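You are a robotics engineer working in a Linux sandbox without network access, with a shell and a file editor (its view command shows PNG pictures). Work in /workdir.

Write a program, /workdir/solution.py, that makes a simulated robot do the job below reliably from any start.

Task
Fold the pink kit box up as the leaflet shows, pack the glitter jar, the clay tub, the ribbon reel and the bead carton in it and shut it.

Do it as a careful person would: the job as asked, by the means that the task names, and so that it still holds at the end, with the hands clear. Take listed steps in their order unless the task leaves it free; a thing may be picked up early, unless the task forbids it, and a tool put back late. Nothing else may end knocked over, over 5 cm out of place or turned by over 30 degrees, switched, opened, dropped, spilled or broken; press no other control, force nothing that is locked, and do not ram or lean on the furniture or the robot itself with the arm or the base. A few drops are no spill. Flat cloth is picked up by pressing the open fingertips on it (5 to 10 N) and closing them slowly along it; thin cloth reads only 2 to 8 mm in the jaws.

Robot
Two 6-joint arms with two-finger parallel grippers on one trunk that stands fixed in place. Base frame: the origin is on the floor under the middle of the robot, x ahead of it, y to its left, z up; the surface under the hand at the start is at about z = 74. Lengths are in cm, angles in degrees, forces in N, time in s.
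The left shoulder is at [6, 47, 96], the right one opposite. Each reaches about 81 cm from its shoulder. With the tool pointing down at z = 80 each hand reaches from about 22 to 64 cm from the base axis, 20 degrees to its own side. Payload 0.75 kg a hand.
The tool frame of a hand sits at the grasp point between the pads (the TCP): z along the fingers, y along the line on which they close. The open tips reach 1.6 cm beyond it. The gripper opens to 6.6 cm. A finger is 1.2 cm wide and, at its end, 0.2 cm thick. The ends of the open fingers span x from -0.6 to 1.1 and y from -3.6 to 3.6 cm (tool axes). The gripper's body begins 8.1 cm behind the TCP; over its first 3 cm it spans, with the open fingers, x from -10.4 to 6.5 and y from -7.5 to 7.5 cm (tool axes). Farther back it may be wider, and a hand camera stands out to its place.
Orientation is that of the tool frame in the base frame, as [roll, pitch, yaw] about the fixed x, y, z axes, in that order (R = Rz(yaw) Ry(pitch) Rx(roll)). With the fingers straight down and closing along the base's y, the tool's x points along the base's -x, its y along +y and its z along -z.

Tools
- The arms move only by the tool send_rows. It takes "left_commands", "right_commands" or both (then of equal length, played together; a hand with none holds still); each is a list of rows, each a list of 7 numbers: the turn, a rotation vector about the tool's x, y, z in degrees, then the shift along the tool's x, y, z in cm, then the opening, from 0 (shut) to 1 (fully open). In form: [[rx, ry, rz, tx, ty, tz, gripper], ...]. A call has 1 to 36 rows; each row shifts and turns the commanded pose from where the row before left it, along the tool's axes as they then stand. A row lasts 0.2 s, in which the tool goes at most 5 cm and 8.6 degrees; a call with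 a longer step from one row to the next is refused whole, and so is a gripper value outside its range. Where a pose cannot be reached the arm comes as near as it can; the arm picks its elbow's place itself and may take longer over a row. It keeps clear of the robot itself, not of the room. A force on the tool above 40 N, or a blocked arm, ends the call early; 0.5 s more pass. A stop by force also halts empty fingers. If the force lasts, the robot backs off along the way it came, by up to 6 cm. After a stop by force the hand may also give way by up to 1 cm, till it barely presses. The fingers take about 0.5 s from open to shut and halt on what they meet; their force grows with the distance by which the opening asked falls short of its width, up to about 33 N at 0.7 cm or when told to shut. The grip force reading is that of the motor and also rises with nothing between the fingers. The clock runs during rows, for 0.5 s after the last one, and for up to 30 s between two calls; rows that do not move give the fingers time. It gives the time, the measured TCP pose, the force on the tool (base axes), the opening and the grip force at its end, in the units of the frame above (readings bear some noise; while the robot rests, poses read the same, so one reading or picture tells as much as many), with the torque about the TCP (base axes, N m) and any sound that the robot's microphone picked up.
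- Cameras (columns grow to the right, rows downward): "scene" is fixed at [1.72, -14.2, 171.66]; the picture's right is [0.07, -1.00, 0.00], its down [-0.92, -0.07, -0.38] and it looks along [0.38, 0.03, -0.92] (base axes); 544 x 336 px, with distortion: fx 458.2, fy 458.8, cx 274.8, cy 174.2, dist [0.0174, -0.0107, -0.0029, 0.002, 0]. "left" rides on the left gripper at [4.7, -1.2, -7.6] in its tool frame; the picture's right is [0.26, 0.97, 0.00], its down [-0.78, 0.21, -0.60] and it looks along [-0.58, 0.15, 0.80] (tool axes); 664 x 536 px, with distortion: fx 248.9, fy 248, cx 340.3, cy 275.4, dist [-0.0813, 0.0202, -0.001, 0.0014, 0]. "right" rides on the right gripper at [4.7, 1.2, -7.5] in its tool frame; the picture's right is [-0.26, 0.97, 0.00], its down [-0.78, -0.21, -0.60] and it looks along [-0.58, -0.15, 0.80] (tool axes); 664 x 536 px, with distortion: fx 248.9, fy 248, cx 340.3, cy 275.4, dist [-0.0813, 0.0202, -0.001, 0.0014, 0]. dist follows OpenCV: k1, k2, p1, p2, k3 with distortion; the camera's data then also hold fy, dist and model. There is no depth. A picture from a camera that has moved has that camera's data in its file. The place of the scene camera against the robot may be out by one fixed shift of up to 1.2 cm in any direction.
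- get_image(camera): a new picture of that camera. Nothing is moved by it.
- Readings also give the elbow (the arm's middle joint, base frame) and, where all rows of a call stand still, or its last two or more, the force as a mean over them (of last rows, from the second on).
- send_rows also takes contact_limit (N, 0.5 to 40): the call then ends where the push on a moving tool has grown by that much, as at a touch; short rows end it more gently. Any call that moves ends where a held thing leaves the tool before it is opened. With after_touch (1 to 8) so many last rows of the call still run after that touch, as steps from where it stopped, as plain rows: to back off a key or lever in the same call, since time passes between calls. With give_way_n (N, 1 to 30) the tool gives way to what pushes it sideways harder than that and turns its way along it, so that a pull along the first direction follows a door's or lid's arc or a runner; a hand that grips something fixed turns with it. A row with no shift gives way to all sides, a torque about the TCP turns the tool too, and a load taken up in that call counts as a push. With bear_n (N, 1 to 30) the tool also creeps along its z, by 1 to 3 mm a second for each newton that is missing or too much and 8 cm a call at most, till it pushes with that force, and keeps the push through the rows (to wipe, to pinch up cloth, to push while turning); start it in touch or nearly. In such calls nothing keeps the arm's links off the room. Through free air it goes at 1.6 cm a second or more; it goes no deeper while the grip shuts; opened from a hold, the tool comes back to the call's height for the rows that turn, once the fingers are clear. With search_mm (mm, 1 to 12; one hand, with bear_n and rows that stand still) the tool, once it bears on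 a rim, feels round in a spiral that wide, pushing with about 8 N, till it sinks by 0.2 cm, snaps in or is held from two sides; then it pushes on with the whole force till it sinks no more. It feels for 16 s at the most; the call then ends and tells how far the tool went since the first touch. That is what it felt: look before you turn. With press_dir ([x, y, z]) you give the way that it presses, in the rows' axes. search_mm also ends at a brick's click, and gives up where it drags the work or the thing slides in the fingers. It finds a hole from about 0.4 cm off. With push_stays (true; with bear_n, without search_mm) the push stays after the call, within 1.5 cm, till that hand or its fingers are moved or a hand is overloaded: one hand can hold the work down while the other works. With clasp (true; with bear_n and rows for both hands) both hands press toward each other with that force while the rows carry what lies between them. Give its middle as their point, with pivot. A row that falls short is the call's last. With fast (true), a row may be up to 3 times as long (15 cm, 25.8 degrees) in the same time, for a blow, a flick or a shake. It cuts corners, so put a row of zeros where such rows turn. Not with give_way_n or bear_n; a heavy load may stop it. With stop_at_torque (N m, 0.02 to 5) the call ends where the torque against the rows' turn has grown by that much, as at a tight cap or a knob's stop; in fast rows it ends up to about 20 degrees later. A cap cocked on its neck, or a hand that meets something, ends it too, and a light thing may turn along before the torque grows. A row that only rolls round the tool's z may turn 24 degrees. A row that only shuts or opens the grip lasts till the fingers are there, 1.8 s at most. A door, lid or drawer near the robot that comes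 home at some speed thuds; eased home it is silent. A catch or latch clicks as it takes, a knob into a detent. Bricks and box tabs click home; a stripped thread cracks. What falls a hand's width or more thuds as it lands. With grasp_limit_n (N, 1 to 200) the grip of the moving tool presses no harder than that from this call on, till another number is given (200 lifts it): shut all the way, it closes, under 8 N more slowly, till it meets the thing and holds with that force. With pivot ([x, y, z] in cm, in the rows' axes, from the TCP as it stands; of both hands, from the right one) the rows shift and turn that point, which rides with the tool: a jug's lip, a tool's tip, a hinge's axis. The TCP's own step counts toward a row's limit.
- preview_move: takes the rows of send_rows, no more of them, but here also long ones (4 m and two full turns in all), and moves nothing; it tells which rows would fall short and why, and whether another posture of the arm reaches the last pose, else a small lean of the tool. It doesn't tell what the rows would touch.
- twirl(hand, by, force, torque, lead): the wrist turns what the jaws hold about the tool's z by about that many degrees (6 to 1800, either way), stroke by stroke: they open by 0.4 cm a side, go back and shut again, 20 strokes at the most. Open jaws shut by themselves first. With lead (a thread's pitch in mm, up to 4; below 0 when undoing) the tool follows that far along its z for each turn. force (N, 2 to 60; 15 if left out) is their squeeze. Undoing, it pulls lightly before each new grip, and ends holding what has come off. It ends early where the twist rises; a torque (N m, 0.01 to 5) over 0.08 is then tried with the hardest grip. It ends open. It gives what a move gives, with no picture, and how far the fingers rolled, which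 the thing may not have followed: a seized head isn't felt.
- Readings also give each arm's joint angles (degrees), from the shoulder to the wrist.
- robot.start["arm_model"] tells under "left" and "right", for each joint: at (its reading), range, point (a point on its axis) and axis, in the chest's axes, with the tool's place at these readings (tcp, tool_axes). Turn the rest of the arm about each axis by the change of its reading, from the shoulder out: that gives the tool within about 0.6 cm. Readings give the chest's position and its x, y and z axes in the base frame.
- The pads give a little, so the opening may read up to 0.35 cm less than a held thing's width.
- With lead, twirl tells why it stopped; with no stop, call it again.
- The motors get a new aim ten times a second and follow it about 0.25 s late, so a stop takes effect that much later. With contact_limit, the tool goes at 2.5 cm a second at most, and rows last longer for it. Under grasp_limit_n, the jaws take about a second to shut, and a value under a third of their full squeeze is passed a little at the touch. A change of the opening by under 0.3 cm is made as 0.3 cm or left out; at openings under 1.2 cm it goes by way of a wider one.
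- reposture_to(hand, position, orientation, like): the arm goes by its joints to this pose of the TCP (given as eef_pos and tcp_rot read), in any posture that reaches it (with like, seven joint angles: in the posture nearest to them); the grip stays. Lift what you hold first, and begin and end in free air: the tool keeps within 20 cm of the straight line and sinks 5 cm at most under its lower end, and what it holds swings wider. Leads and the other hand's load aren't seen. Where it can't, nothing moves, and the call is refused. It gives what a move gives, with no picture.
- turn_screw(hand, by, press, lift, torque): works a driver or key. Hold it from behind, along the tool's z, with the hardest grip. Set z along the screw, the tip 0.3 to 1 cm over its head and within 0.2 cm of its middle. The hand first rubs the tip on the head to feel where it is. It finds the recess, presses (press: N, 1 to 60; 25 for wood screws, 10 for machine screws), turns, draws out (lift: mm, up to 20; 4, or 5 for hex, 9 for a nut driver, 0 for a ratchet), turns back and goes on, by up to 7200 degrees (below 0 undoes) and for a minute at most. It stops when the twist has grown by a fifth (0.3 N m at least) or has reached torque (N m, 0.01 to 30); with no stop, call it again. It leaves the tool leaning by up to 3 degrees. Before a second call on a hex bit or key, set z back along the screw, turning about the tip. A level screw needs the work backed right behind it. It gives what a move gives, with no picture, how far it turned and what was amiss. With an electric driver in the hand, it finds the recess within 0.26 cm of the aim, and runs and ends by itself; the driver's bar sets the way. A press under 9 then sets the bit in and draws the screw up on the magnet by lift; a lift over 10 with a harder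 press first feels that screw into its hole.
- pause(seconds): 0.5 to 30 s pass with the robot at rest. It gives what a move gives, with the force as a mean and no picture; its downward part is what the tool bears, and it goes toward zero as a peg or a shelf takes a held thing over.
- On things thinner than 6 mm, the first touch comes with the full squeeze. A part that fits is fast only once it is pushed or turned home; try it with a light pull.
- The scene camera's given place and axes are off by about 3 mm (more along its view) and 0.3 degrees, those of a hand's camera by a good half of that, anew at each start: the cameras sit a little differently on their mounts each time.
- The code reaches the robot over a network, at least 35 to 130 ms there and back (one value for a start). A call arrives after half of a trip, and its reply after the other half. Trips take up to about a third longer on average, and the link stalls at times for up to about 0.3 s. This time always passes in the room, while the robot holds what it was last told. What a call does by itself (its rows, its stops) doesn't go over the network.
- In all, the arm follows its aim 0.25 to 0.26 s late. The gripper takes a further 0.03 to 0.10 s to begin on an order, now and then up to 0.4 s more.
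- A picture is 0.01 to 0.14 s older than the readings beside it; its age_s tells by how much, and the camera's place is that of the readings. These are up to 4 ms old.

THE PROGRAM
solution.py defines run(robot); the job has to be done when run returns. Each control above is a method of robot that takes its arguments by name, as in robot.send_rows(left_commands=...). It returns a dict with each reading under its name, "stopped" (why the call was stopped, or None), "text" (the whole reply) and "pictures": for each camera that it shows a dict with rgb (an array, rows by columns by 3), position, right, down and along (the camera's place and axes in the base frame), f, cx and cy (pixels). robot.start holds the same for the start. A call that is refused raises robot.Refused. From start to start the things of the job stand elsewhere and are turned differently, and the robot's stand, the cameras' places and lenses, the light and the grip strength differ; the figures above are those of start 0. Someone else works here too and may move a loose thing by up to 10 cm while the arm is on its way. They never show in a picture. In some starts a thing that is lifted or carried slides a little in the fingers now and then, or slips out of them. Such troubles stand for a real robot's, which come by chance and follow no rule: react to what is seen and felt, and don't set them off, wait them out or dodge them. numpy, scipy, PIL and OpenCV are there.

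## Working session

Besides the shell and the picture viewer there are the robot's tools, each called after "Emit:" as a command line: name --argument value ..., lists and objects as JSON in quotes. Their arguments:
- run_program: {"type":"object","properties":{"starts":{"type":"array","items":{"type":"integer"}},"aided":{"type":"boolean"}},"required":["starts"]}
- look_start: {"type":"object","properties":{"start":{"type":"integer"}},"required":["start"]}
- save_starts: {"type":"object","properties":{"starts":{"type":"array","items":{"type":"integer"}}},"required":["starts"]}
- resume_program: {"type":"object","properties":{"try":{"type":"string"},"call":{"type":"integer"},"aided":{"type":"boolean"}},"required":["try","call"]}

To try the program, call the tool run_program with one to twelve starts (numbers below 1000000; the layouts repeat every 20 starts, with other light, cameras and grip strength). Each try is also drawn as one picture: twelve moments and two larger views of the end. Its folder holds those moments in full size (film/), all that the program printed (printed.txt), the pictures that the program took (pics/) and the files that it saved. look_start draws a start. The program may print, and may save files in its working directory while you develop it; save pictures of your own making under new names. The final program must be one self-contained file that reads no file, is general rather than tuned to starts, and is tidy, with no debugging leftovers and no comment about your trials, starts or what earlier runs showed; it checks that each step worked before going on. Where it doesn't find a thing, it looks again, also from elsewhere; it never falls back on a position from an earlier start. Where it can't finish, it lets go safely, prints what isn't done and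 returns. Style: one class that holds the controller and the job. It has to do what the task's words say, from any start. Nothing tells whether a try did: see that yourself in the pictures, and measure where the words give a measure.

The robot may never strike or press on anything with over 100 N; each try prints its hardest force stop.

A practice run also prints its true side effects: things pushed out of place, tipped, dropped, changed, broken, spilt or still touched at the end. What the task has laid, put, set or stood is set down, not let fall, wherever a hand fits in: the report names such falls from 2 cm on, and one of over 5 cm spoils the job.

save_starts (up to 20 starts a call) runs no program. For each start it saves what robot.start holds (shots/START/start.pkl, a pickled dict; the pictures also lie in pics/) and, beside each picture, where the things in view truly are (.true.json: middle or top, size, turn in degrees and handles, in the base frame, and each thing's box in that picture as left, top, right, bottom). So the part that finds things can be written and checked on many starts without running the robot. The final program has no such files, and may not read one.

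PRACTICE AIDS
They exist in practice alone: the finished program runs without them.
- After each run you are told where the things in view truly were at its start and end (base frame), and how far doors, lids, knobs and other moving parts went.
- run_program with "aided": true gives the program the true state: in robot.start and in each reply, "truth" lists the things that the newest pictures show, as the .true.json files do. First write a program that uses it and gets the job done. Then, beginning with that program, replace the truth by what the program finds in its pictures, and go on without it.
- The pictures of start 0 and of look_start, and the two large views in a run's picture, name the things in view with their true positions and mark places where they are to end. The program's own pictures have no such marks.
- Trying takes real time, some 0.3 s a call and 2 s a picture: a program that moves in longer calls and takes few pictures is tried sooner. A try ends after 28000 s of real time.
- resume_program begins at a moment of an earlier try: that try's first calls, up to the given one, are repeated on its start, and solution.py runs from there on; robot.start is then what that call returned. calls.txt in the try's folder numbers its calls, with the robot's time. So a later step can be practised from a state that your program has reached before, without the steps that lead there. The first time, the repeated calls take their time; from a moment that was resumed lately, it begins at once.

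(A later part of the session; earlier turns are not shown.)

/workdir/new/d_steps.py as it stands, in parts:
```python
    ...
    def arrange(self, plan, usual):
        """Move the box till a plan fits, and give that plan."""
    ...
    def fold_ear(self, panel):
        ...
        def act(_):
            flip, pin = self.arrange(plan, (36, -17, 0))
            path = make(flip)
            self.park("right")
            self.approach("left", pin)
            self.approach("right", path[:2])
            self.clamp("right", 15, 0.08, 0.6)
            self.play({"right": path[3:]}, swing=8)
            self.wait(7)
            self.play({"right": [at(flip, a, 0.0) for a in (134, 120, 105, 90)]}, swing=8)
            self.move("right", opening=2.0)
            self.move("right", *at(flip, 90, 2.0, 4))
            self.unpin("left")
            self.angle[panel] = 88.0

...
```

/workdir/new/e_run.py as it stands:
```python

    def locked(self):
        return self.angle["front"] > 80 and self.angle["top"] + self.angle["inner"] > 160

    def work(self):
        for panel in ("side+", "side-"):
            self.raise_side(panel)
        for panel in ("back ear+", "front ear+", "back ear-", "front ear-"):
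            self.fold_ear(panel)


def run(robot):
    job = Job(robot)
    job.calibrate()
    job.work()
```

```bash
cd /workdir; python3 - <<'E'
s=open('new/d_steps.py').read()
s=s.replace("flip, pin = self.arrange(plan, (36, -17, 0))",'flip, pin = self.arrange(plan, (34, -12, -36) if panel == "front ear-" else (36, -15, -6))')
open('new/d_steps.py','w').write(s)
s=open('new/e_run.py').read()
s=s.replace('("back ear+", "front ear+", "back ear-", "front ear-")','("back ear-", "back ear+", "front ear+", "front ear-")')
open('new/e_run.py','w').write(s)
E
./mk && (timeout 500 python3 dry.py 4 1 3 5 0 > /tmp/d1.txt & timeout 500 python3 dry.py 10 12 17 8 13 > /tmp/d2.txt; wait; cat /tmp/d1.txt /tmp/d2.txt | grep -v '^==' | sed 's/(array(\[//; s/, *74.*//')
```

```text
CAL [ 35.5 -13.9   0. ]  56. , -13.9
PLACE stroke [ 39.5 -14.  -12. ] clear 1.5 r:1 stand 1.8 0s
PLACE fold_ear [ 33.5 -14.  -12. ] clear 1.8 r:-1 ease 2.3 l:(20,0,-30,0) all 1.7 0s
PLACE fold_ear [ 38.  -18.5  12. ] clear 0.9 r:-1 stand 1.3 l:(30,0,-60,315) all -0.2 26s
PLACE fold_ear None clear 0.9 r:-1 stand 1.3 l:(30,0,-60,315) all -0.2 30s
DONE
CAL [ 34.8 -16.7 -19. ]  53.3, -16.7
PLACE stroke [ 39.5 -14.  -12. ] clear 2.0 r:1 stand 1.8 0s
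PLACE fold_ear [ 33.5 -14.  -12. ] clear 1.8 r:-1 ease 2.3 l:(20,0,-30,0) all 1.7 0s
PLACE fold_ear None clear 1.8 r:-1 stand 1.3 l:none 27s
TROUBLE Unfinished('the left hand finds no way to its work')
PLACE fold_ear None clear 1.8 r:-1 stand 1.3 l:none 26s
TROUBLE Unfinished('the left hand finds no way to its work')
PLACE fold_ear None clear 1.8 r:-1 stand 1.3 l:none 26s
TROUBLE Unfinished('the left hand finds no way to its work')
PLACE fold_ear None clear 1.8 r:-1 stand 1.3 l:none 25s
TROUBLE Unfinished('the left hand finds no way to its work')
UNFINISHED could not fold an ear in: the left hand finds no way to its work
CAL [ 33.4 -11.8 -36. ]  55.9, -11.8
PLACE stroke [ 39.5 -14.  -12. ] clear 1.7 r:1 stand 1.8 0s
PLACE fold_ear [ 33.5 -14.  -12. ] clear 1.9 r:-1 ease 2.3 l:(20,0,-30,0) all 1.7 0s
PLACE fold_ear [ 36.5 -14.   18. ] clear 1.1 r:-1 stand -0.2 l:(30,0,-60,270) all -0.0 27s
PLACE fold_ear None clear 1.1 r:-1 stand -0.2 l:(30,0,-60,270) all -0.0 26s
DONE
CAL [ 32.9 -11.6  19. ]  58.4, -11.6
PLACE prise [ 35. -14.   0.] clear 1.8 r:-1 ease 3.7 0s
PLACE stroke [ 39.5 -14.  -12. ] clear 1.7 r:1 stand 1.8 0s
PLACE fold_ear [ 33.5 -14.  -12. ] clear 1.9 r:-1 ease 2.3 l:(20,0,-30,0) all 1.7 0s
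PLACE fold_ear None clear 1.9 r:-1 stand 1.3 l:none 25s
TROUBLE Unfinished('the left hand finds no way to its work')
PLACE fold_ear None clear 1.9 r:-1 stand 1.3 l:none 24s
TROUBLE Unfinished('the left hand finds no way to its work')
PLACE fold_ear None clear 1.9 r:-1 stand 1.3 l:none 24s
TROUBLE Unfinished('the left hand finds no way to its work')
PLACE fold_ear None clear 1.9 r:-1 stand 1.3 l:none 25s
TROUBLE Unfinished('the left hand finds no way to its work')
UNFINISHED could not fold an ear in: the left hand finds no way to its work
CAL [ 42.1 -18.5  10. ]  62.1, -18.5
PLACE fold_ear [ 38.  -18.5 -12. ] clear 0.4 r:-1 ease 2.0 l:(10,0,0,225) goods 1.0 2s
PLACE fold_ear [ 39.5 -18.5  24. ] clear 0.7 r:-1 stand 1.3 l:(30,0,-60,0) all 0.3 24s
PLACE fold_ear None clear 0.7 r:-1 stand 1.3 l:(30,0,-60,0) all 0.3 23s
DONE
CAL [ 44.7 -21.9   7. ]  65.7, -21.9
PLACE fold_ear [ 38.5 -21.5   6. ] clear 0.1 r:-1 ease 4.0 l:(20,0,0,0) goods 2.0 2s
PLACE fold_ear None clear 0.1 r:-1 stand 1.3 l:(30,0,-60,315) all -0.4 17s
DONE
CAL [ 32.2 -11.7 -30. ]  57.2, -11.7
PLACE stroke [ 39.5 -14.  -12. ] clear 2.1 r:1 stand 1.8 0s
PLACE fold_ear [ 33.5 -14.  -12. ] clear 1.8 r:-1 ease 2.3 l:(20,0,-30,0) all 1.7 0s
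PLACE fold_ear [ 36.5 -15.5   6. ] clear 3.3 r:-1 stand 1.3 l:(30,0,-60,315) all -0.4 29s
PLACE fold_ear None clear 3.3 r:-1 stand 1.3 l:(30,0,-60,315) all -0.4 30s
DONE
CAL [ 36.7 -11.3  -8. ]  52.2, -11.3
PLACE prise [ 35. -14.  -6.] clear 1.4 r:-1 leaf 1.1 0s
PLACE stroke [ 39.5 -14.  -18. ] clear 0.4 r:1 stand 2.0 0s
PLACE fold_ear [ 35.  -15.5  -6. ] clear 1.2 r:-1 ease 2.1 l:(20,0,0,0) all 2.3 0s
PLACE fold_ear None clear 1.2 r:-1 stand 1.3 l:none 22s
TROUBLE Unfinished('the left hand finds no way to its work')
PLACE fold_ear None clear 1.2 r:-1 stand 1.3 l:none 22s
TROUBLE Unfinished('the left hand finds no way to its work')
PLACE fold_ear None clear 1.2 r:-1 stand 1.3 l:none 20s
TROUBLE Unfinished('the left hand finds no way to its work')
PLACE fold_ear None clear 1.2 r:-1 stand 1.3 l:none 21s
TROUBLE Unfinished('the left hand finds no way to its work')
UNFINISHED could not fold an ear in: the left hand finds no way to its work
CAL [ 37.3 -12.8  11. ]  57.3, -12.8
PLACE prise None clear -0.5 r:-1 leaf 2.3 0s
PLACE stroke None clear -0.5 r:-1 ease 2.8 0s
PLACE stroke None clear -0.5 r:1 ease 2.8 0s
PLACE stroke None clear -0.5 r:-1 ease 2.8 0s
PLACE hoist None clear -0.5 r:(-30,1) ease 1.2 l:(20,0,-60,90) stand 1.9 0s
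PLACE stroke [ 39.5 -14.  -12. ] clear 1.4 r:1 stand 1.8 0s
PLACE fold_ear [ 33.5 -14.  -12. ] clear 1.8 r:-1 ease 2.3 l:(20,0,-30,0) all 1.7 0s
PLACE fold_ear [ 35.  -12.5   6. ] clear 0.1 r:-1 stand 0.3 l:(30,0,-60,315) all -0.4 27s
PLACE fold_ear None clear 0.1 r:-1 stand 0.3 l:(30,0,-60,315) all -0.4 25s
DONE
CAL [ 32.2 -17.2   8. ]  56.7, -17.2
PLACE stroke [ 39.5 -14.  -12. ] clear 0.3 r:1 stand 1.8 0s
PLACE fold_ear [ 33.5 -17.    0. ] clear 2.6 r:-1 ease 4.2 l:(30,0,-30,315) goods 1.3 1s
PLACE fold_ear None clear 2.6 r:-1 stand 0.2 l:(30,0,-60,315) all -0.5 23s
DONE
```

```bash
cd /workdir && ls && wc -l new/*.py ex.py && cat mk && cat new/a_head.py
```

```text
__pycache__
dry.py
dry2.py
e.py
e1.py
e2.py
e_keep.py
ex.py
ex_old.py
ex_v1.py
geo.py
kin.py
lf
lg
lib0.py
mk
mont.py
new
off.py
pics
runs
sh
shots
solution.py
src
start0
t1.py
t10.py
t11.py
t2.py
t3.py
t4.py
t5.py
t6.py
t7.py
t8.py
t9.py
tr.py
v
vt.py
  205 new/a_head.py
  272 new/b_core.py
  413 new/c_see.py
  275 new/d_steps.py
   15 new/e_run.py
   95 new/z_dev.py
  292 ex.py
 1567 total
#!/bin/bash
cd /workdir; cat new/[a-e]_*.py new/z_dev.py > solution.py; [ -n "$1" ] && cat $1 >> solution.py; python3 -m py_compile solution.py
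"""Fold the pink kit box, pack the four goods in it and shut it."""
from itertools import product

import cv2
import numpy as np
from scipy.ndimage import map_coordinates
from scipy.optimize import least_squares

HANDS = ("left", "right")
JOINTS = [0, 1, 3, 4, 5, 6]
TABLE = 74.0
BOARD = TABLE + 0.9
TIP = 1.6             # finger ends beyond the TCP
SPAN = 6.6            # full opening
WRIST = 20.0          # wrist behind the TCP
ARM = 61.0            # the wrist gets no farther from the shoulder
AMPLE = 1.5           # slack beyond which one way is as good as another
STIFFNESS = np.array([0.9, 5.2, 4.4, 0.25, 0.85, 0.2])   # N m per degree
STAND = (18.0, 83.4)  # front and top of the plate that the arms stand on
UP = np.array([0.0, 0.0, 1.0])

# The gripper as blocks (middle, half size) in tool axes, about the middle between the finger ends.
BODY = np.array([[(0, 0, -10.4), (3.3, 7.5, 0.7)], [(5.5, 0, -9.4), (1.0, 3.3, 1.1)],
                 [(-7.5, 0, -13.2), (4.0, 3.0, 1.8)], [(0, 0, -16.5), (3.5, 3.8, 5.5)]])
FINGER = np.array([[(0, 0.45, -1), (1.0, 0.35, 1)], [(0, 0.95, -3), (1.8, 0.7, 1)],
                   [(0, 1.5, -5), (2.5, 1.1, 1)], [(0, 1.6, -7.9), (2.7, 1.1, 1.9)]])
GRID = np.array(list(product((-1, 0, 1), (-1, -0.5, 0, 0.5, 1), (-1, 1))))

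# The blank, flat, about the middle of its base: x across it, y toward the front wall, z = 0 inside the card.
HALF = 0.15           # half the card's thickness
CREASES = {           # panel: parent, a point of its crease, the way it points when flat, its length
    "side+": ("base", (8.65, 0), (1, 0), 4.51), "side-": ("base", (-8.65, 0), (-1, 0), 4.51),
    "front ear+": ("side+", (10.96, 7.35), (0, 1), 5.96), "front ear-": ("side-", (-10.96, 7.35), (0, 1), 5.96),
    "back ear+": ("side+", (10.96, -7.35), (0, -1), 5.18), "back ear-": ("side-", (-10.96, -7.35), (0, -1), 5.18),
    "front": ("base", (0, 7.65), (0, 1), 4.51), "top": ("front", (0, 12.16), (0, 1), 0.69),
    "inner": ("top", (0, 12.85), (0, 1), 4.4), "back": ("base", (0, -7.65), (0, -1), 4.49),
    "lid": ("back", (0, -12.14), (0, -1), 14.26), "flap": ("lid", (0, -26.4), (0, -1), 3.72),
    "wing+": ("lid", (8.2, -20.5), (1, 0), 3.7), "wing-": ("lid", (-8.2, -20.5), (-1, 0), 3.7)}
OUTLINES = {          # clockwise, for x > 0
    "base": [(8.65, 7.65), (8.65, -7.65)],
    "side": [(8.65, 7.35), (13.16, 7.35), (13.16, -7.35), (8.65, -7.35)],
    "front ear": [(8.95, 7.35), (8.95, 13.31), (11.97, 13.31), (12.97, 11.29), (12.97, 7.35)],
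    "back ear": [(12.97, -7.35), (12.97, -10.52), (11.96, -12.53), (8.95, -12.53), (8.95, -7.35)],
    "front": [(8.8, 12.16), (8.8, 7.65)],
    "top": [(8.38, 12.85), (8.38, 12.16)],
    "inner": [(3.15, 17.25), (3.15, 17.56), (6.45, 17.56), (6.45, 17.25), (8.1, 17.25), (8.38, 12.85)],
    "back": [(8.65, -7.65), (8.65, -12.14)],
    "lid": [(8.2, -12.14), (8.2, -26.4)],
    "wing": [(8.2, -12.72), (9.57, -13.29), (10.66, -14.54), (11.9, -16.78), (11.9, -24.34), (8.2, -25.8)],
    "flap": [(7.72, -26.4), (6.58, -30.12)]}
PANELS = ["base", *CREASES]
CELL, CORNER = 0.05, np.array([-14.0, -31.0])   # raster of the flat blank
HOLDS = list(product((0, -4), (0, 10, 20, 30), (1, -1)))   # ways to hold the front wall: place along it, lean, flip

GOODS = {             # length, width, height, hue in degrees, least saturation, grip in N
    "ribbon reel": (4.7, 4.7, 2.1, 277, 0.25, 8), "clay tub": (4.4, 4.4, 3.1, 120, 0.25, 8),
    "bead carton": (5.0, 3.6, 2.2, 217, 0.22, 6), "glitter jar": (3.4, 3.4, 3.3, 42, 0.53, 8)}


def vec(*values):
    return np.array(values, float)


def unit(v):
    v = np.asarray(v, float)
    return v / np.linalg.norm(v, axis=-1, keepdims=True)


def cs(angle):
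    """Cosine and sine of an angle in degrees."""
    return vec(np.cos(np.radians(angle)), np.sin(np.radians(angle)))


def turn(v):
    """Rotation matrix of a rotation vector in degrees."""
    return cv2.Rodrigues(np.radians(np.asarray(v, float)))[0]


def turn_of(matrix):
    """Rotation vector, in degrees, of a rotation matrix."""
    skew = vec(matrix[2, 1] - matrix[1, 2], matrix[0, 2] - matrix[2, 0], matrix[1, 0] - matrix[0, 1]) / 2
    sine, cosine = np.linalg.norm(skew), (np.trace(matrix) - 1) / 2
    if sine < 1e-4:
        return np.degrees(skew if cosine > 0 else cv2.Rodrigues(matrix)[0].ravel())
    return np.degrees(np.arctan2(sine, cosine)) * skew / sine


def from_rpy(angles):
    return turn([0, 0, angles[2]]) @ turn([0, angles[1], 0]) @ turn([angles[0], 0, 0])


def nearest_rotation(matrix):
    u, _, v = np.linalg.svd(matrix)
    return u @ v


def tool_axes(along, closing):
    z = unit(along)
    y = unit(np.asarray(closing, float) - z * np.dot(closing, z))
    return np.c_[np.cross(y, z), y, z]


DOWN = tool_axes([0, 0, -1], [0, 1, 0])
GAZE = unit([-0.17, 0, 1])   # the middle of what a hand's camera sees past its fingers


def blocks(opening):
    finger = FINGER + [[(0, opening / 2, 0), (0, 0, 0)]]
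    return np.r_[BODY, finger, finger * [[(1, -1, 1), (1, 1, 1)]]]


def hull(pos, rot, opening):
    """Points on the surface of a gripper."""
    parts = blocks(opening)
    return (parts[:, :1] + parts[:, 1:] * GRID + (0, 0, TIP)).reshape(-1, 3) @ rot.T + pos


def gap(points, pos, rot, opening):
    """Distance, up to 5 cm, from a gripper to the nearest of some points."""
    parts = blocks(opening)
    local = (points - pos) @ rot - (0, 0, TIP)
    local = local[(abs(local - (-2.5, 0, -11)) < (14, 12.5, 16)).all(1)]
    out = abs(local[:, None] - parts[:, 0]) - parts[:, 1]
    return (np.linalg.norm(np.maximum(out, 0), axis=2) + np.minimum(out.max(2), 0)).min(initial=5.0)


def outline(panel):
    """The corners of a panel of the flat blank, clockwise."""
    right = np.array(OUTLINES[panel.rstrip("+-")], float)
    left = right[::-1] * (-1, 1)
    return {"+": right, "-": left}.get(panel[-1], np.r_[right, left])


def blank_raster():
    """Which panel, counted from 1, covers each cell of the flat blank."""
    raster = np.zeros((1000, 560), np.uint8)
    for number, panel in enumerate(PANELS, 1):
        cv2.fillPoly(raster, [np.round((outline(panel) - CORNER) / CELL).astype(np.int32)], number)
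    return raster


RASTER = blank_raster()


def panel_at(points):
    cell = np.clip((points[..., :2] - CORNER) / CELL + 0.5, 0, (559, 999)).astype(int)
    return RASTER[cell[..., 1], cell[..., 0]]


def rim(panel):
    """Points along a panel's edges, the edges' directions, and which of them are cut rather than creased."""
    corners, points, ways = np.c_[outline(panel), np.zeros(len(outline(panel)))], [], []
    for a, b in zip(corners, np.roll(corners, -1, 0)):
        length = np.linalg.norm(b - a)
        for s in np.linspace(0.3, length - 0.3, int(length / 0.3)) if length > 1.2 else []:
            points.append(a + (b - a) * s / length)
            ways.append((b - a) / length)
    points, ways = np.array(points), np.array(ways)
    return points, ways, panel_at(points + 0.1 * np.cross(UP, ways)) == 0


RIMS = {panel: rim(panel) for panel in PANELS}
MESH = np.array(list(product(np.arange(-12.6, 13, 1.2), np.arange(-29.6, 17.5, 1.2), [0])))
FACES = {panel: MESH[panel_at(MESH) == number] for number, panel in enumerate(PANELS, 1)}


def project(view, points):
    """Pixels (column, row) of some points; far outside the picture for points that it cannot show."""
    local = (points - view["pos"]) @ view["rot"]
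    depth = np.maximum(local[..., 2], 1e-3)
    x, y = local[..., 0] / depth, local[..., 1] / depth
    r2 = x * x + y * y
    k1, k2, p1, p2, k3 = view["dist"]
    radial = 1 + r2 * (k1 + r2 * (k2 + r2 * k3))
    pixels = np.stack([x * radial + 2 * p1 * x * y + p2 * (r2 + 2 * x * x),
                       y * radial + 2 * p2 * x * y + p1 * (r2 + 2 * y * y)], -1) * view["focal"] + view["middle"]
    return np.where((r2 < 4)[..., None], pixels, -99.0)


def rays(view, pixels):
    """Directions, in the base frame, of some pixels."""
    lens = vec([view["focal"][0], 0, view["middle"][0]], [0, view["focal"][1], view["middle"][1]], [0, 0, 1])
    flat = cv2.undistortPoints(np.asarray(pixels, float).reshape(-1, 1, 2), lens, view["dist"]).reshape(-1, 2)
    return np.c_[flat, np.ones(len(flat))] @ view["rot"].T


def on_level(view, pixels, height):
    """Where the rays of some pixels meet a level plane."""
    ways = rays(view, pixels)
    return view["pos"] + ways * ((height - view["pos"][2]) / np.minimum(ways[:, 2:], -1e-3))


def sample(image, pixels, outside=np.nan):
    return map_coordinates(image, [pixels[..., 1], pixels[..., 0]], order=1, cval=outside)


def tinge(light):
    """How much redder than green a pixel of that brightness has to be to count as card."""
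    return 5 + 0.15 * np.minimum(light, 130)


class Unfinished(Exception):
    """A step of the job could not be done."""
```

```bash
cd /workdir && cat new/b_core.py
```

```text
class Job:
    """The controller of both arms, what it knows of the box and the goods, and the steps of the job."""

    def __init__(self, robot):
        self.robot = robot
        self.model, self.motor, self.offset, self.mount, self.seat, self.white = {}, {}, {}, {}, {}, {}
        self.command, self.aim, self.grip, self.push, self.lag, self.lean = {}, {}, {}, {}, {}, {}
        chest = np.array(robot.start["chest position"], float)
        for hand in HANDS:
            m = robot.start["arm_model"][hand]
            axes = unit(np.array(m["axis"])[JOINTS])
            self.model[hand] = dict(
                at=np.array(m["at"])[JOINTS], range=np.array(m["range"])[JOINTS],
                point=np.array(m["point"])[JOINTS] + chest, axis=axes, skew=np.cross(np.eye(3), axes[:, None]),
                tcp=np.array(m["tcp"]) + chest, axes=nearest_rotation(np.array(m["tool_axes"]).T))
        self.take(robot.start)
        for hand in HANDS:
            self.offset[hand], self.mount[hand], self.lean[hand] = np.zeros((3, 6))
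            self.lag[hand] = np.array([[-0.1, -1.0, -0.45, -0.25, -0.3, -0.2], [0.1, 0.4, 0.5, 0.25, 0.3, 0.2]])
            self.halt(hand)
        self.origin, self.axes, self.angle = np.zeros(3), np.eye(3), dict.fromkeys(CREASES, 0.0)
        self.carries = np.array([[self.hangs_on(panel, crease) for panel in PANELS] for crease in CREASES])
        self.leaflet = self.board = self.nearest = None
        self.goods, self.obstacles, self.slack = {}, np.zeros((1, 3)), 0.0

    # ---------------------------------------------------------------- readings and kinematics

    def take(self, reading):
        """Keep a reply, with the motor angles refined by its finer reading of the pose."""
        self.reading = reading
        for hand in HANDS:
            coarse = np.array(reading[hand + "_joint angles"], float)[JOINTS]
            self.motor[hand] = self.inverse(hand, *self.read_pose(hand), coarse)[0]

    def read_pose(self, hand):
        return np.array(self.reading[hand + "_eef_pos"], float), from_rpy(self.reading[hand + "_tcp_rot"])

    def pose(self, hand):
        """Where the TCP truly is."""
        return self.forward(hand, self.motor[hand] + self.offset[hand])

    def width(self, hand):
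        return self.reading[hand + "_width"]

    def forward(self, hand, q, jacobian=False):
        m = self.model[hand]
        angles = np.radians(q - m["at"])[:, None, None]
        rots = np.eye(3) + np.sin(angles) * m["skew"] + (1 - np.cos(angles)) * (m["skew"] @ m["skew"])
        for j in range(1, 6):
            rots[j] = rots[j - 1] @ rots[j]
        links = (rots @ (np.vstack([m["point"][1:], m["tcp"]]) - m["point"])[..., None])[..., 0]
        levers = np.cumsum(links[::-1], 0)[::-1]
        pose = m["point"][0] + levers[0], rots[5] @ m["axes"]
        if not jacobian:
            return pose
        slides = rots @ m["skew"] @ rots.transpose(0, 2, 1) @ levers[..., None]
        return *pose, np.hstack([np.radians(slides), rots @ m["axis"][..., None]])[..., 0].T

    def inverse(self, hand, pos, rot, q):
        """Joint angles near q for a TCP pose, and how far they miss it."""
        for _ in range(20):
            p, r, jac = self.forward(hand, q, True)
            miss = np.concatenate([pos - p, turn_of(rot @ r.T)])
            if abs(miss).max() < 2e-3:
                break
            step = np.linalg.solve(jac.T @ jac + 1e-5 * np.eye(6), jac.T @ miss)
            q = q + step * min(1.0, 15 / abs(step).max())
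        return q, abs(miss).max()

    def posture(self, hand, pos, rot):
        """The arm's usual joint angles for a TCP pose; None where it cannot be reached."""
        m = self.model[hand]
        wanted, known = pos - WRIST * rot[:, 2] - m["point"][1], m["tcp"] - WRIST * m["axes"][:, 2] - m["point"][1]
        if np.linalg.norm(wanted) > ARM:
            return None
        q = vec(m["at"][0] + np.degrees(np.arctan2(wanted[1], wanted[0]) - np.arctan2(known[1], known[0])), 25, 75, 0, 70, 0)
        q[5] = turn_of(self.forward(hand, q)[1].T @ rot)[2]
        q, miss = self.inverse(hand, pos, rot, q)
        q = (q + 180) % 360 - 180
        return q if miss < 0.05 and self.margin(hand, q) > 1 else None

    def margin(self, hand, q):
        """How far the nearest joint is from its end."""
        limits, motor = self.model[hand]["range"], q - self.offset[hand]
        return min((motor - limits[:, 0]).min(), (limits[:, 1] - motor).min())

    # ---------------------------------------------------------------- choosing a way

    def ease(self, hand, stops, q):
        """The least margin of the joints along a path; below zero where it cannot be followed."""
        least = 30.0
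        for pos, rot, *_ in stops:
            q, miss = self.inverse(hand, pos, rot, q)
            if miss > 0.05:
                return -1.0
            least = min(least, self.margin(hand, q) - 1, max(0.5, abs(q[4]) / 2 - 4))
        return least

    def room(self, stops, others=(), things=None, floor=-np.inf):
        """The least distance of a gripper from the stand, the leaflet, the table, the goods and the other gripper."""
        least = 5.0
        for pos, rot, opening, *_ in stops[::-1]:
            points = hull(pos, rot, opening)
            least = min(least, np.maximum(points[:, 0] - STAND[0], points[:, 2] - STAND[1]).min() - 1.2,
                        points[:len(BODY) * len(GRID), 2].min() - TABLE + 0.5,
                        ((points - self.leaflet[0]) @ self.leaflet[1]).min(),
                        gap(self.obstacles if things is None else things, pos, rot, opening) - 0.3)
            for other in others:
                if least < floor:
                    return least
                least = min(least, gap(points, *other[:3]) - 0.3, gap(hull(*other[:3]), pos, rot, opening) - 0.3)
        return least

    def choose(self, hand, make, options, others=(), things=None):
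        """Of some ways to do a move, listed by preference, the one with the most slack and the least turning."""
        best = (-np.inf, -9.0, None)
        for rank, option in enumerate(options):
            if best[0] > 3 * AMPLE - rank / len(options):
                break
            stops = make(option)
            q = self.posture(hand, *stops[0][:2])
            ease = -1 if q is None else self.ease(hand, stops, q)
            if ease > 0:
                slack = min(self.room(stops, others, things, best[1] - 0.1), ease / 3, AMPLE)
                merit = 3 * slack - abs(q - self.motor[hand]).max() / 400 - rank / len(options)
                best = max(best, (merit, slack, option), key=lambda entry: entry[0])
        self.slack = min(self.slack, best[1])
        if best[1] < -0.5:
            raise Unfinished(f"the {hand} hand finds no way to its work")
        return best[2]

    def best_path(self, hand, make, options, others=(), things=None):
        return make(self.choose(hand, make, list(options), others, things))

    # ---------------------------------------------------------------- motion

    def halt(self, hand):
        """Go on from where a hand is rather than from where it was sent."""
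        self.command[hand], self.aim[hand] = self.read_pose(hand), self.pose(hand)
        self.grip[hand], self.push[hand] = min(SPAN, self.width(hand)), np.zeros(3)

    def interpolate(self, hand, stops, step, swing):
        """Poses, row by row, through stops given as (position, axes, opening, push)."""
        (p0, r0), g0, f0 = self.aim[hand], self.grip[hand], self.push[hand]
        track = []
        for stop in stops:
            p1, r1, g1, f1 = (list(stop) + [None] * 3)[:4]
            p1 = p0 if p1 is None else np.asarray(p1, float)
            r1 = r0 if r1 is None else r1
            g1 = g0 if g1 is None else g1
            f1 = np.zeros(3) if f1 is None else np.asarray(f1, float)
            spin = turn_of(r0.T @ r1)
            count = int(max(1, np.ceil(np.linalg.norm(p1 - p0) / step - 1e-6), np.ceil(np.linalg.norm(spin) / swing - 1e-6)))
            for s in np.arange(1, count + 1) / count:
                track.append((p0 + s * (p1 - p0), r0 @ turn(s * spin), g0 + s * (g1 - g0), f0 + s * (f1 - f0)))
            p0, r0, g0, f0 = p1, r1, g1, f1
        return track

    def rows_for(self, hand, track):
        """Rows that make the true tool follow a track and push as asked, despite joint offsets and friction."""
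        last = self.motor[hand] + self.offset[hand]
        lean, lag, (p0, r0) = self.lean[hand], self.lag[hand], self.command[hand]
        rows, states = [], []
        for pos, rot, opening, push in track:
            q, miss = self.inverse(hand, pos, rot, last)
            if miss > 0.05 or self.margin(hand, q) < 0:
                raise Unfinished(f"the {hand} hand cannot reach {np.round(pos, 1)}")
            lean, last = np.clip(lean + (q - last) / 0.12, -1, 1), q
            motor = q - self.offset[hand] + lag.mean(0) + lean * (lag[1] - lag[0]) / 2
            if push.any():
                jac = self.forward(hand, q, True)[2]
                lever = np.degrees(jac[:3]) + np.cross(jac[3:].T, TIP * rot[:, 2]).T
                motor = motor + lever.T @ push / 100 / STIFFNESS
            p1, r1 = self.forward(hand, motor)
            spin = turn_of(r0.T @ r1)
            count = int(max(1, np.ceil(np.linalg.norm(p1 - p0) / 4.9), np.ceil(np.linalg.norm(spin) / 8.5)))
            for k in range(count):
                shift = (r0 @ turn(spin * k / count)).T @ (p1 - p0) / count
                rows.append([float(x) for x in (*spin / count, *shift, np.clip(opening / SPAN, 0, 1))])
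                states.append(((p0 + (p1 - p0) * (k + 1) / count, r0 @ turn(spin * (k + 1) / count)),
                               (pos, rot), opening, push, lean, motor))
            p0, r0 = p1, r1
        return rows, states

    def play(self, paths, step=1.5, swing=7.0, free=False, **options):
        """Run the paths of one hand or both; moves through free air also teach the joints' lag."""
        plans = {hand: self.rows_for(hand, self.interpolate(hand, stops, step, swing)) for hand, stops in paths.items()}
        length = max(len(rows) for rows, _ in plans.values())
        before = dict(self.motor)
        for rows, states in plans.values():
            while len(rows) < length:
                rows.append([0.0] * 6 + rows[-1][6:])
                states.append(states[-1])
        for first in range(0, length, 36):
            commands = {hand + "_commands": rows[first:first + 36] for hand, (rows, _) in plans.items()}
            self.take(self.robot.send_rows(**commands, **options))
            for hand, (_, states) in plans.items():
                state = states[min(first + 36, length) - 1]
                self.command[hand], self.aim[hand], self.grip[hand], self.push[hand], self.lean[hand], _ = state
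            if self.reading["stopped"] or "out of reach" in self.reading["text"] or "fell short" in self.reading["text"]:
                for hand in plans:
                    self.halt(hand)
                raise Unfinished(f"a move ended early: {self.reading['stopped'] or 'out of reach'}")
        for hand, (_, states) in plans.items():
            if free and abs(self.motor[hand][4]) > 15:
                for j in np.flatnonzero((abs(self.lean[hand]) == 1) & (abs(self.motor[hand] - before[hand]) > 0.1)):
                    side = int(self.lean[hand][j] > 0)
                    change = np.clip(states[-1][5][j] - self.motor[hand][j] - self.lag[hand][side, j], -0.6, 0.6)
                    self.lag[hand][side, j] += 0.8 * change
                    self.lag[hand][1 - side, j] += 0.4 * change

    def move(self, hand, pos=None, rot=None, opening=None, push=None, **options):
        self.play({hand: [(pos, rot, opening, push)]}, **options)

    def shift(self, hand, by, opening=None):
        self.move(hand, self.aim[hand][0] + by, opening=opening, step=3)

    def wait(self, seconds):
        self.take(self.robot.pause(seconds=seconds))

    def clamp(self, hand, force, least, most):
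        """Shut a hand on something of a known thickness."""
        self.move(hand, opening=0, grasp_limit_n=force)
        for _ in range(3):
            before = self.width(hand)
            self.move(hand)
            if before - self.width(hand) < 0.05:
                break
        if not least < self.width(hand) < most:
            raise Unfinished(f"the {hand} hand missed its hold")

    def travel(self, hand, pos, rot, opening):
        """Go up, across and down to a pose, clear of the box and all else."""
        q0, q1 = self.motor[hand] + self.offset[hand], self.posture(hand, pos, rot)
        if q1 is None:
            raise Unfinished(f"the {hand} hand cannot reach {np.round(pos, 1)}")
        partner = HANDS[hand == "left"]
        others, (p0, r0) = [(*self.aim[partner], self.grip[partner])], self.aim[hand]
        things = np.vstack([self.obstacles, self.card(), self.card(edges=True)])
        best = (-np.inf, None)
        for height, by_joints in product(np.arange(TABLE + 9, TABLE + 40, 5), (False, True)):
            start, end = (vec(*p[:2], max(p[2], height)) for p in (p0, pos))
            (qa, miss_a), (qb, miss_b) = self.inverse(hand, start, r0, q0), self.inverse(hand, end, rot, q1)
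            count = int(max(np.linalg.norm(end - start) / 4.0, abs(qb - qa).max() / 7.5)) + 1
            across = []
            for s in np.arange(count + 1) / count:
                p, r = self.forward(hand, qa + s * (qb - qa))
                across.append((p if by_joints else start + s * (end - start), r, self.grip[hand] + s * (opening - self.grip[hand])))
            if max(miss_a, miss_b) < 0.05 and self.ease(hand, across, qa) > 0:
                best = max(best, (self.room(across, others, things), across), key=lambda entry: entry[0])
                if best[0] > 2:
                    break
        if best[0] < -0.5:
            raise Unfinished(f"the {hand} hand has no free way to {np.round(pos, 1)}")
        self.play({hand: best[1] + [(pos, rot, opening)]}, step=4.2, swing=8.2, free=True)

    def approach(self, hand, stops):
        """Travel to the first of some stops, and go on gently through the others."""
        self.travel(hand, *stops[0][:3])
        for stop in stops[1:]:
            pushing = len(stop) > 3
            self.move(hand, *stop, step=0.3 if pushing else 1.4, free=not pushing)

    def let_go(self, hand):
        """Ease off, open a little, and back out of whatever a hand is in."""
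        pos, rot = self.pose(hand)
        opening = min(SPAN, self.width(hand) + 1.5)
        for stop in ((pos, rot, opening), (pos - 5 * rot[:, 2] + UP, rot, opening), (pos - 5 * rot[:, 2] + 4 * UP, rot, opening)):
            try:
                self.move(hand, *stop)
            except Unfinished:
                continue
```

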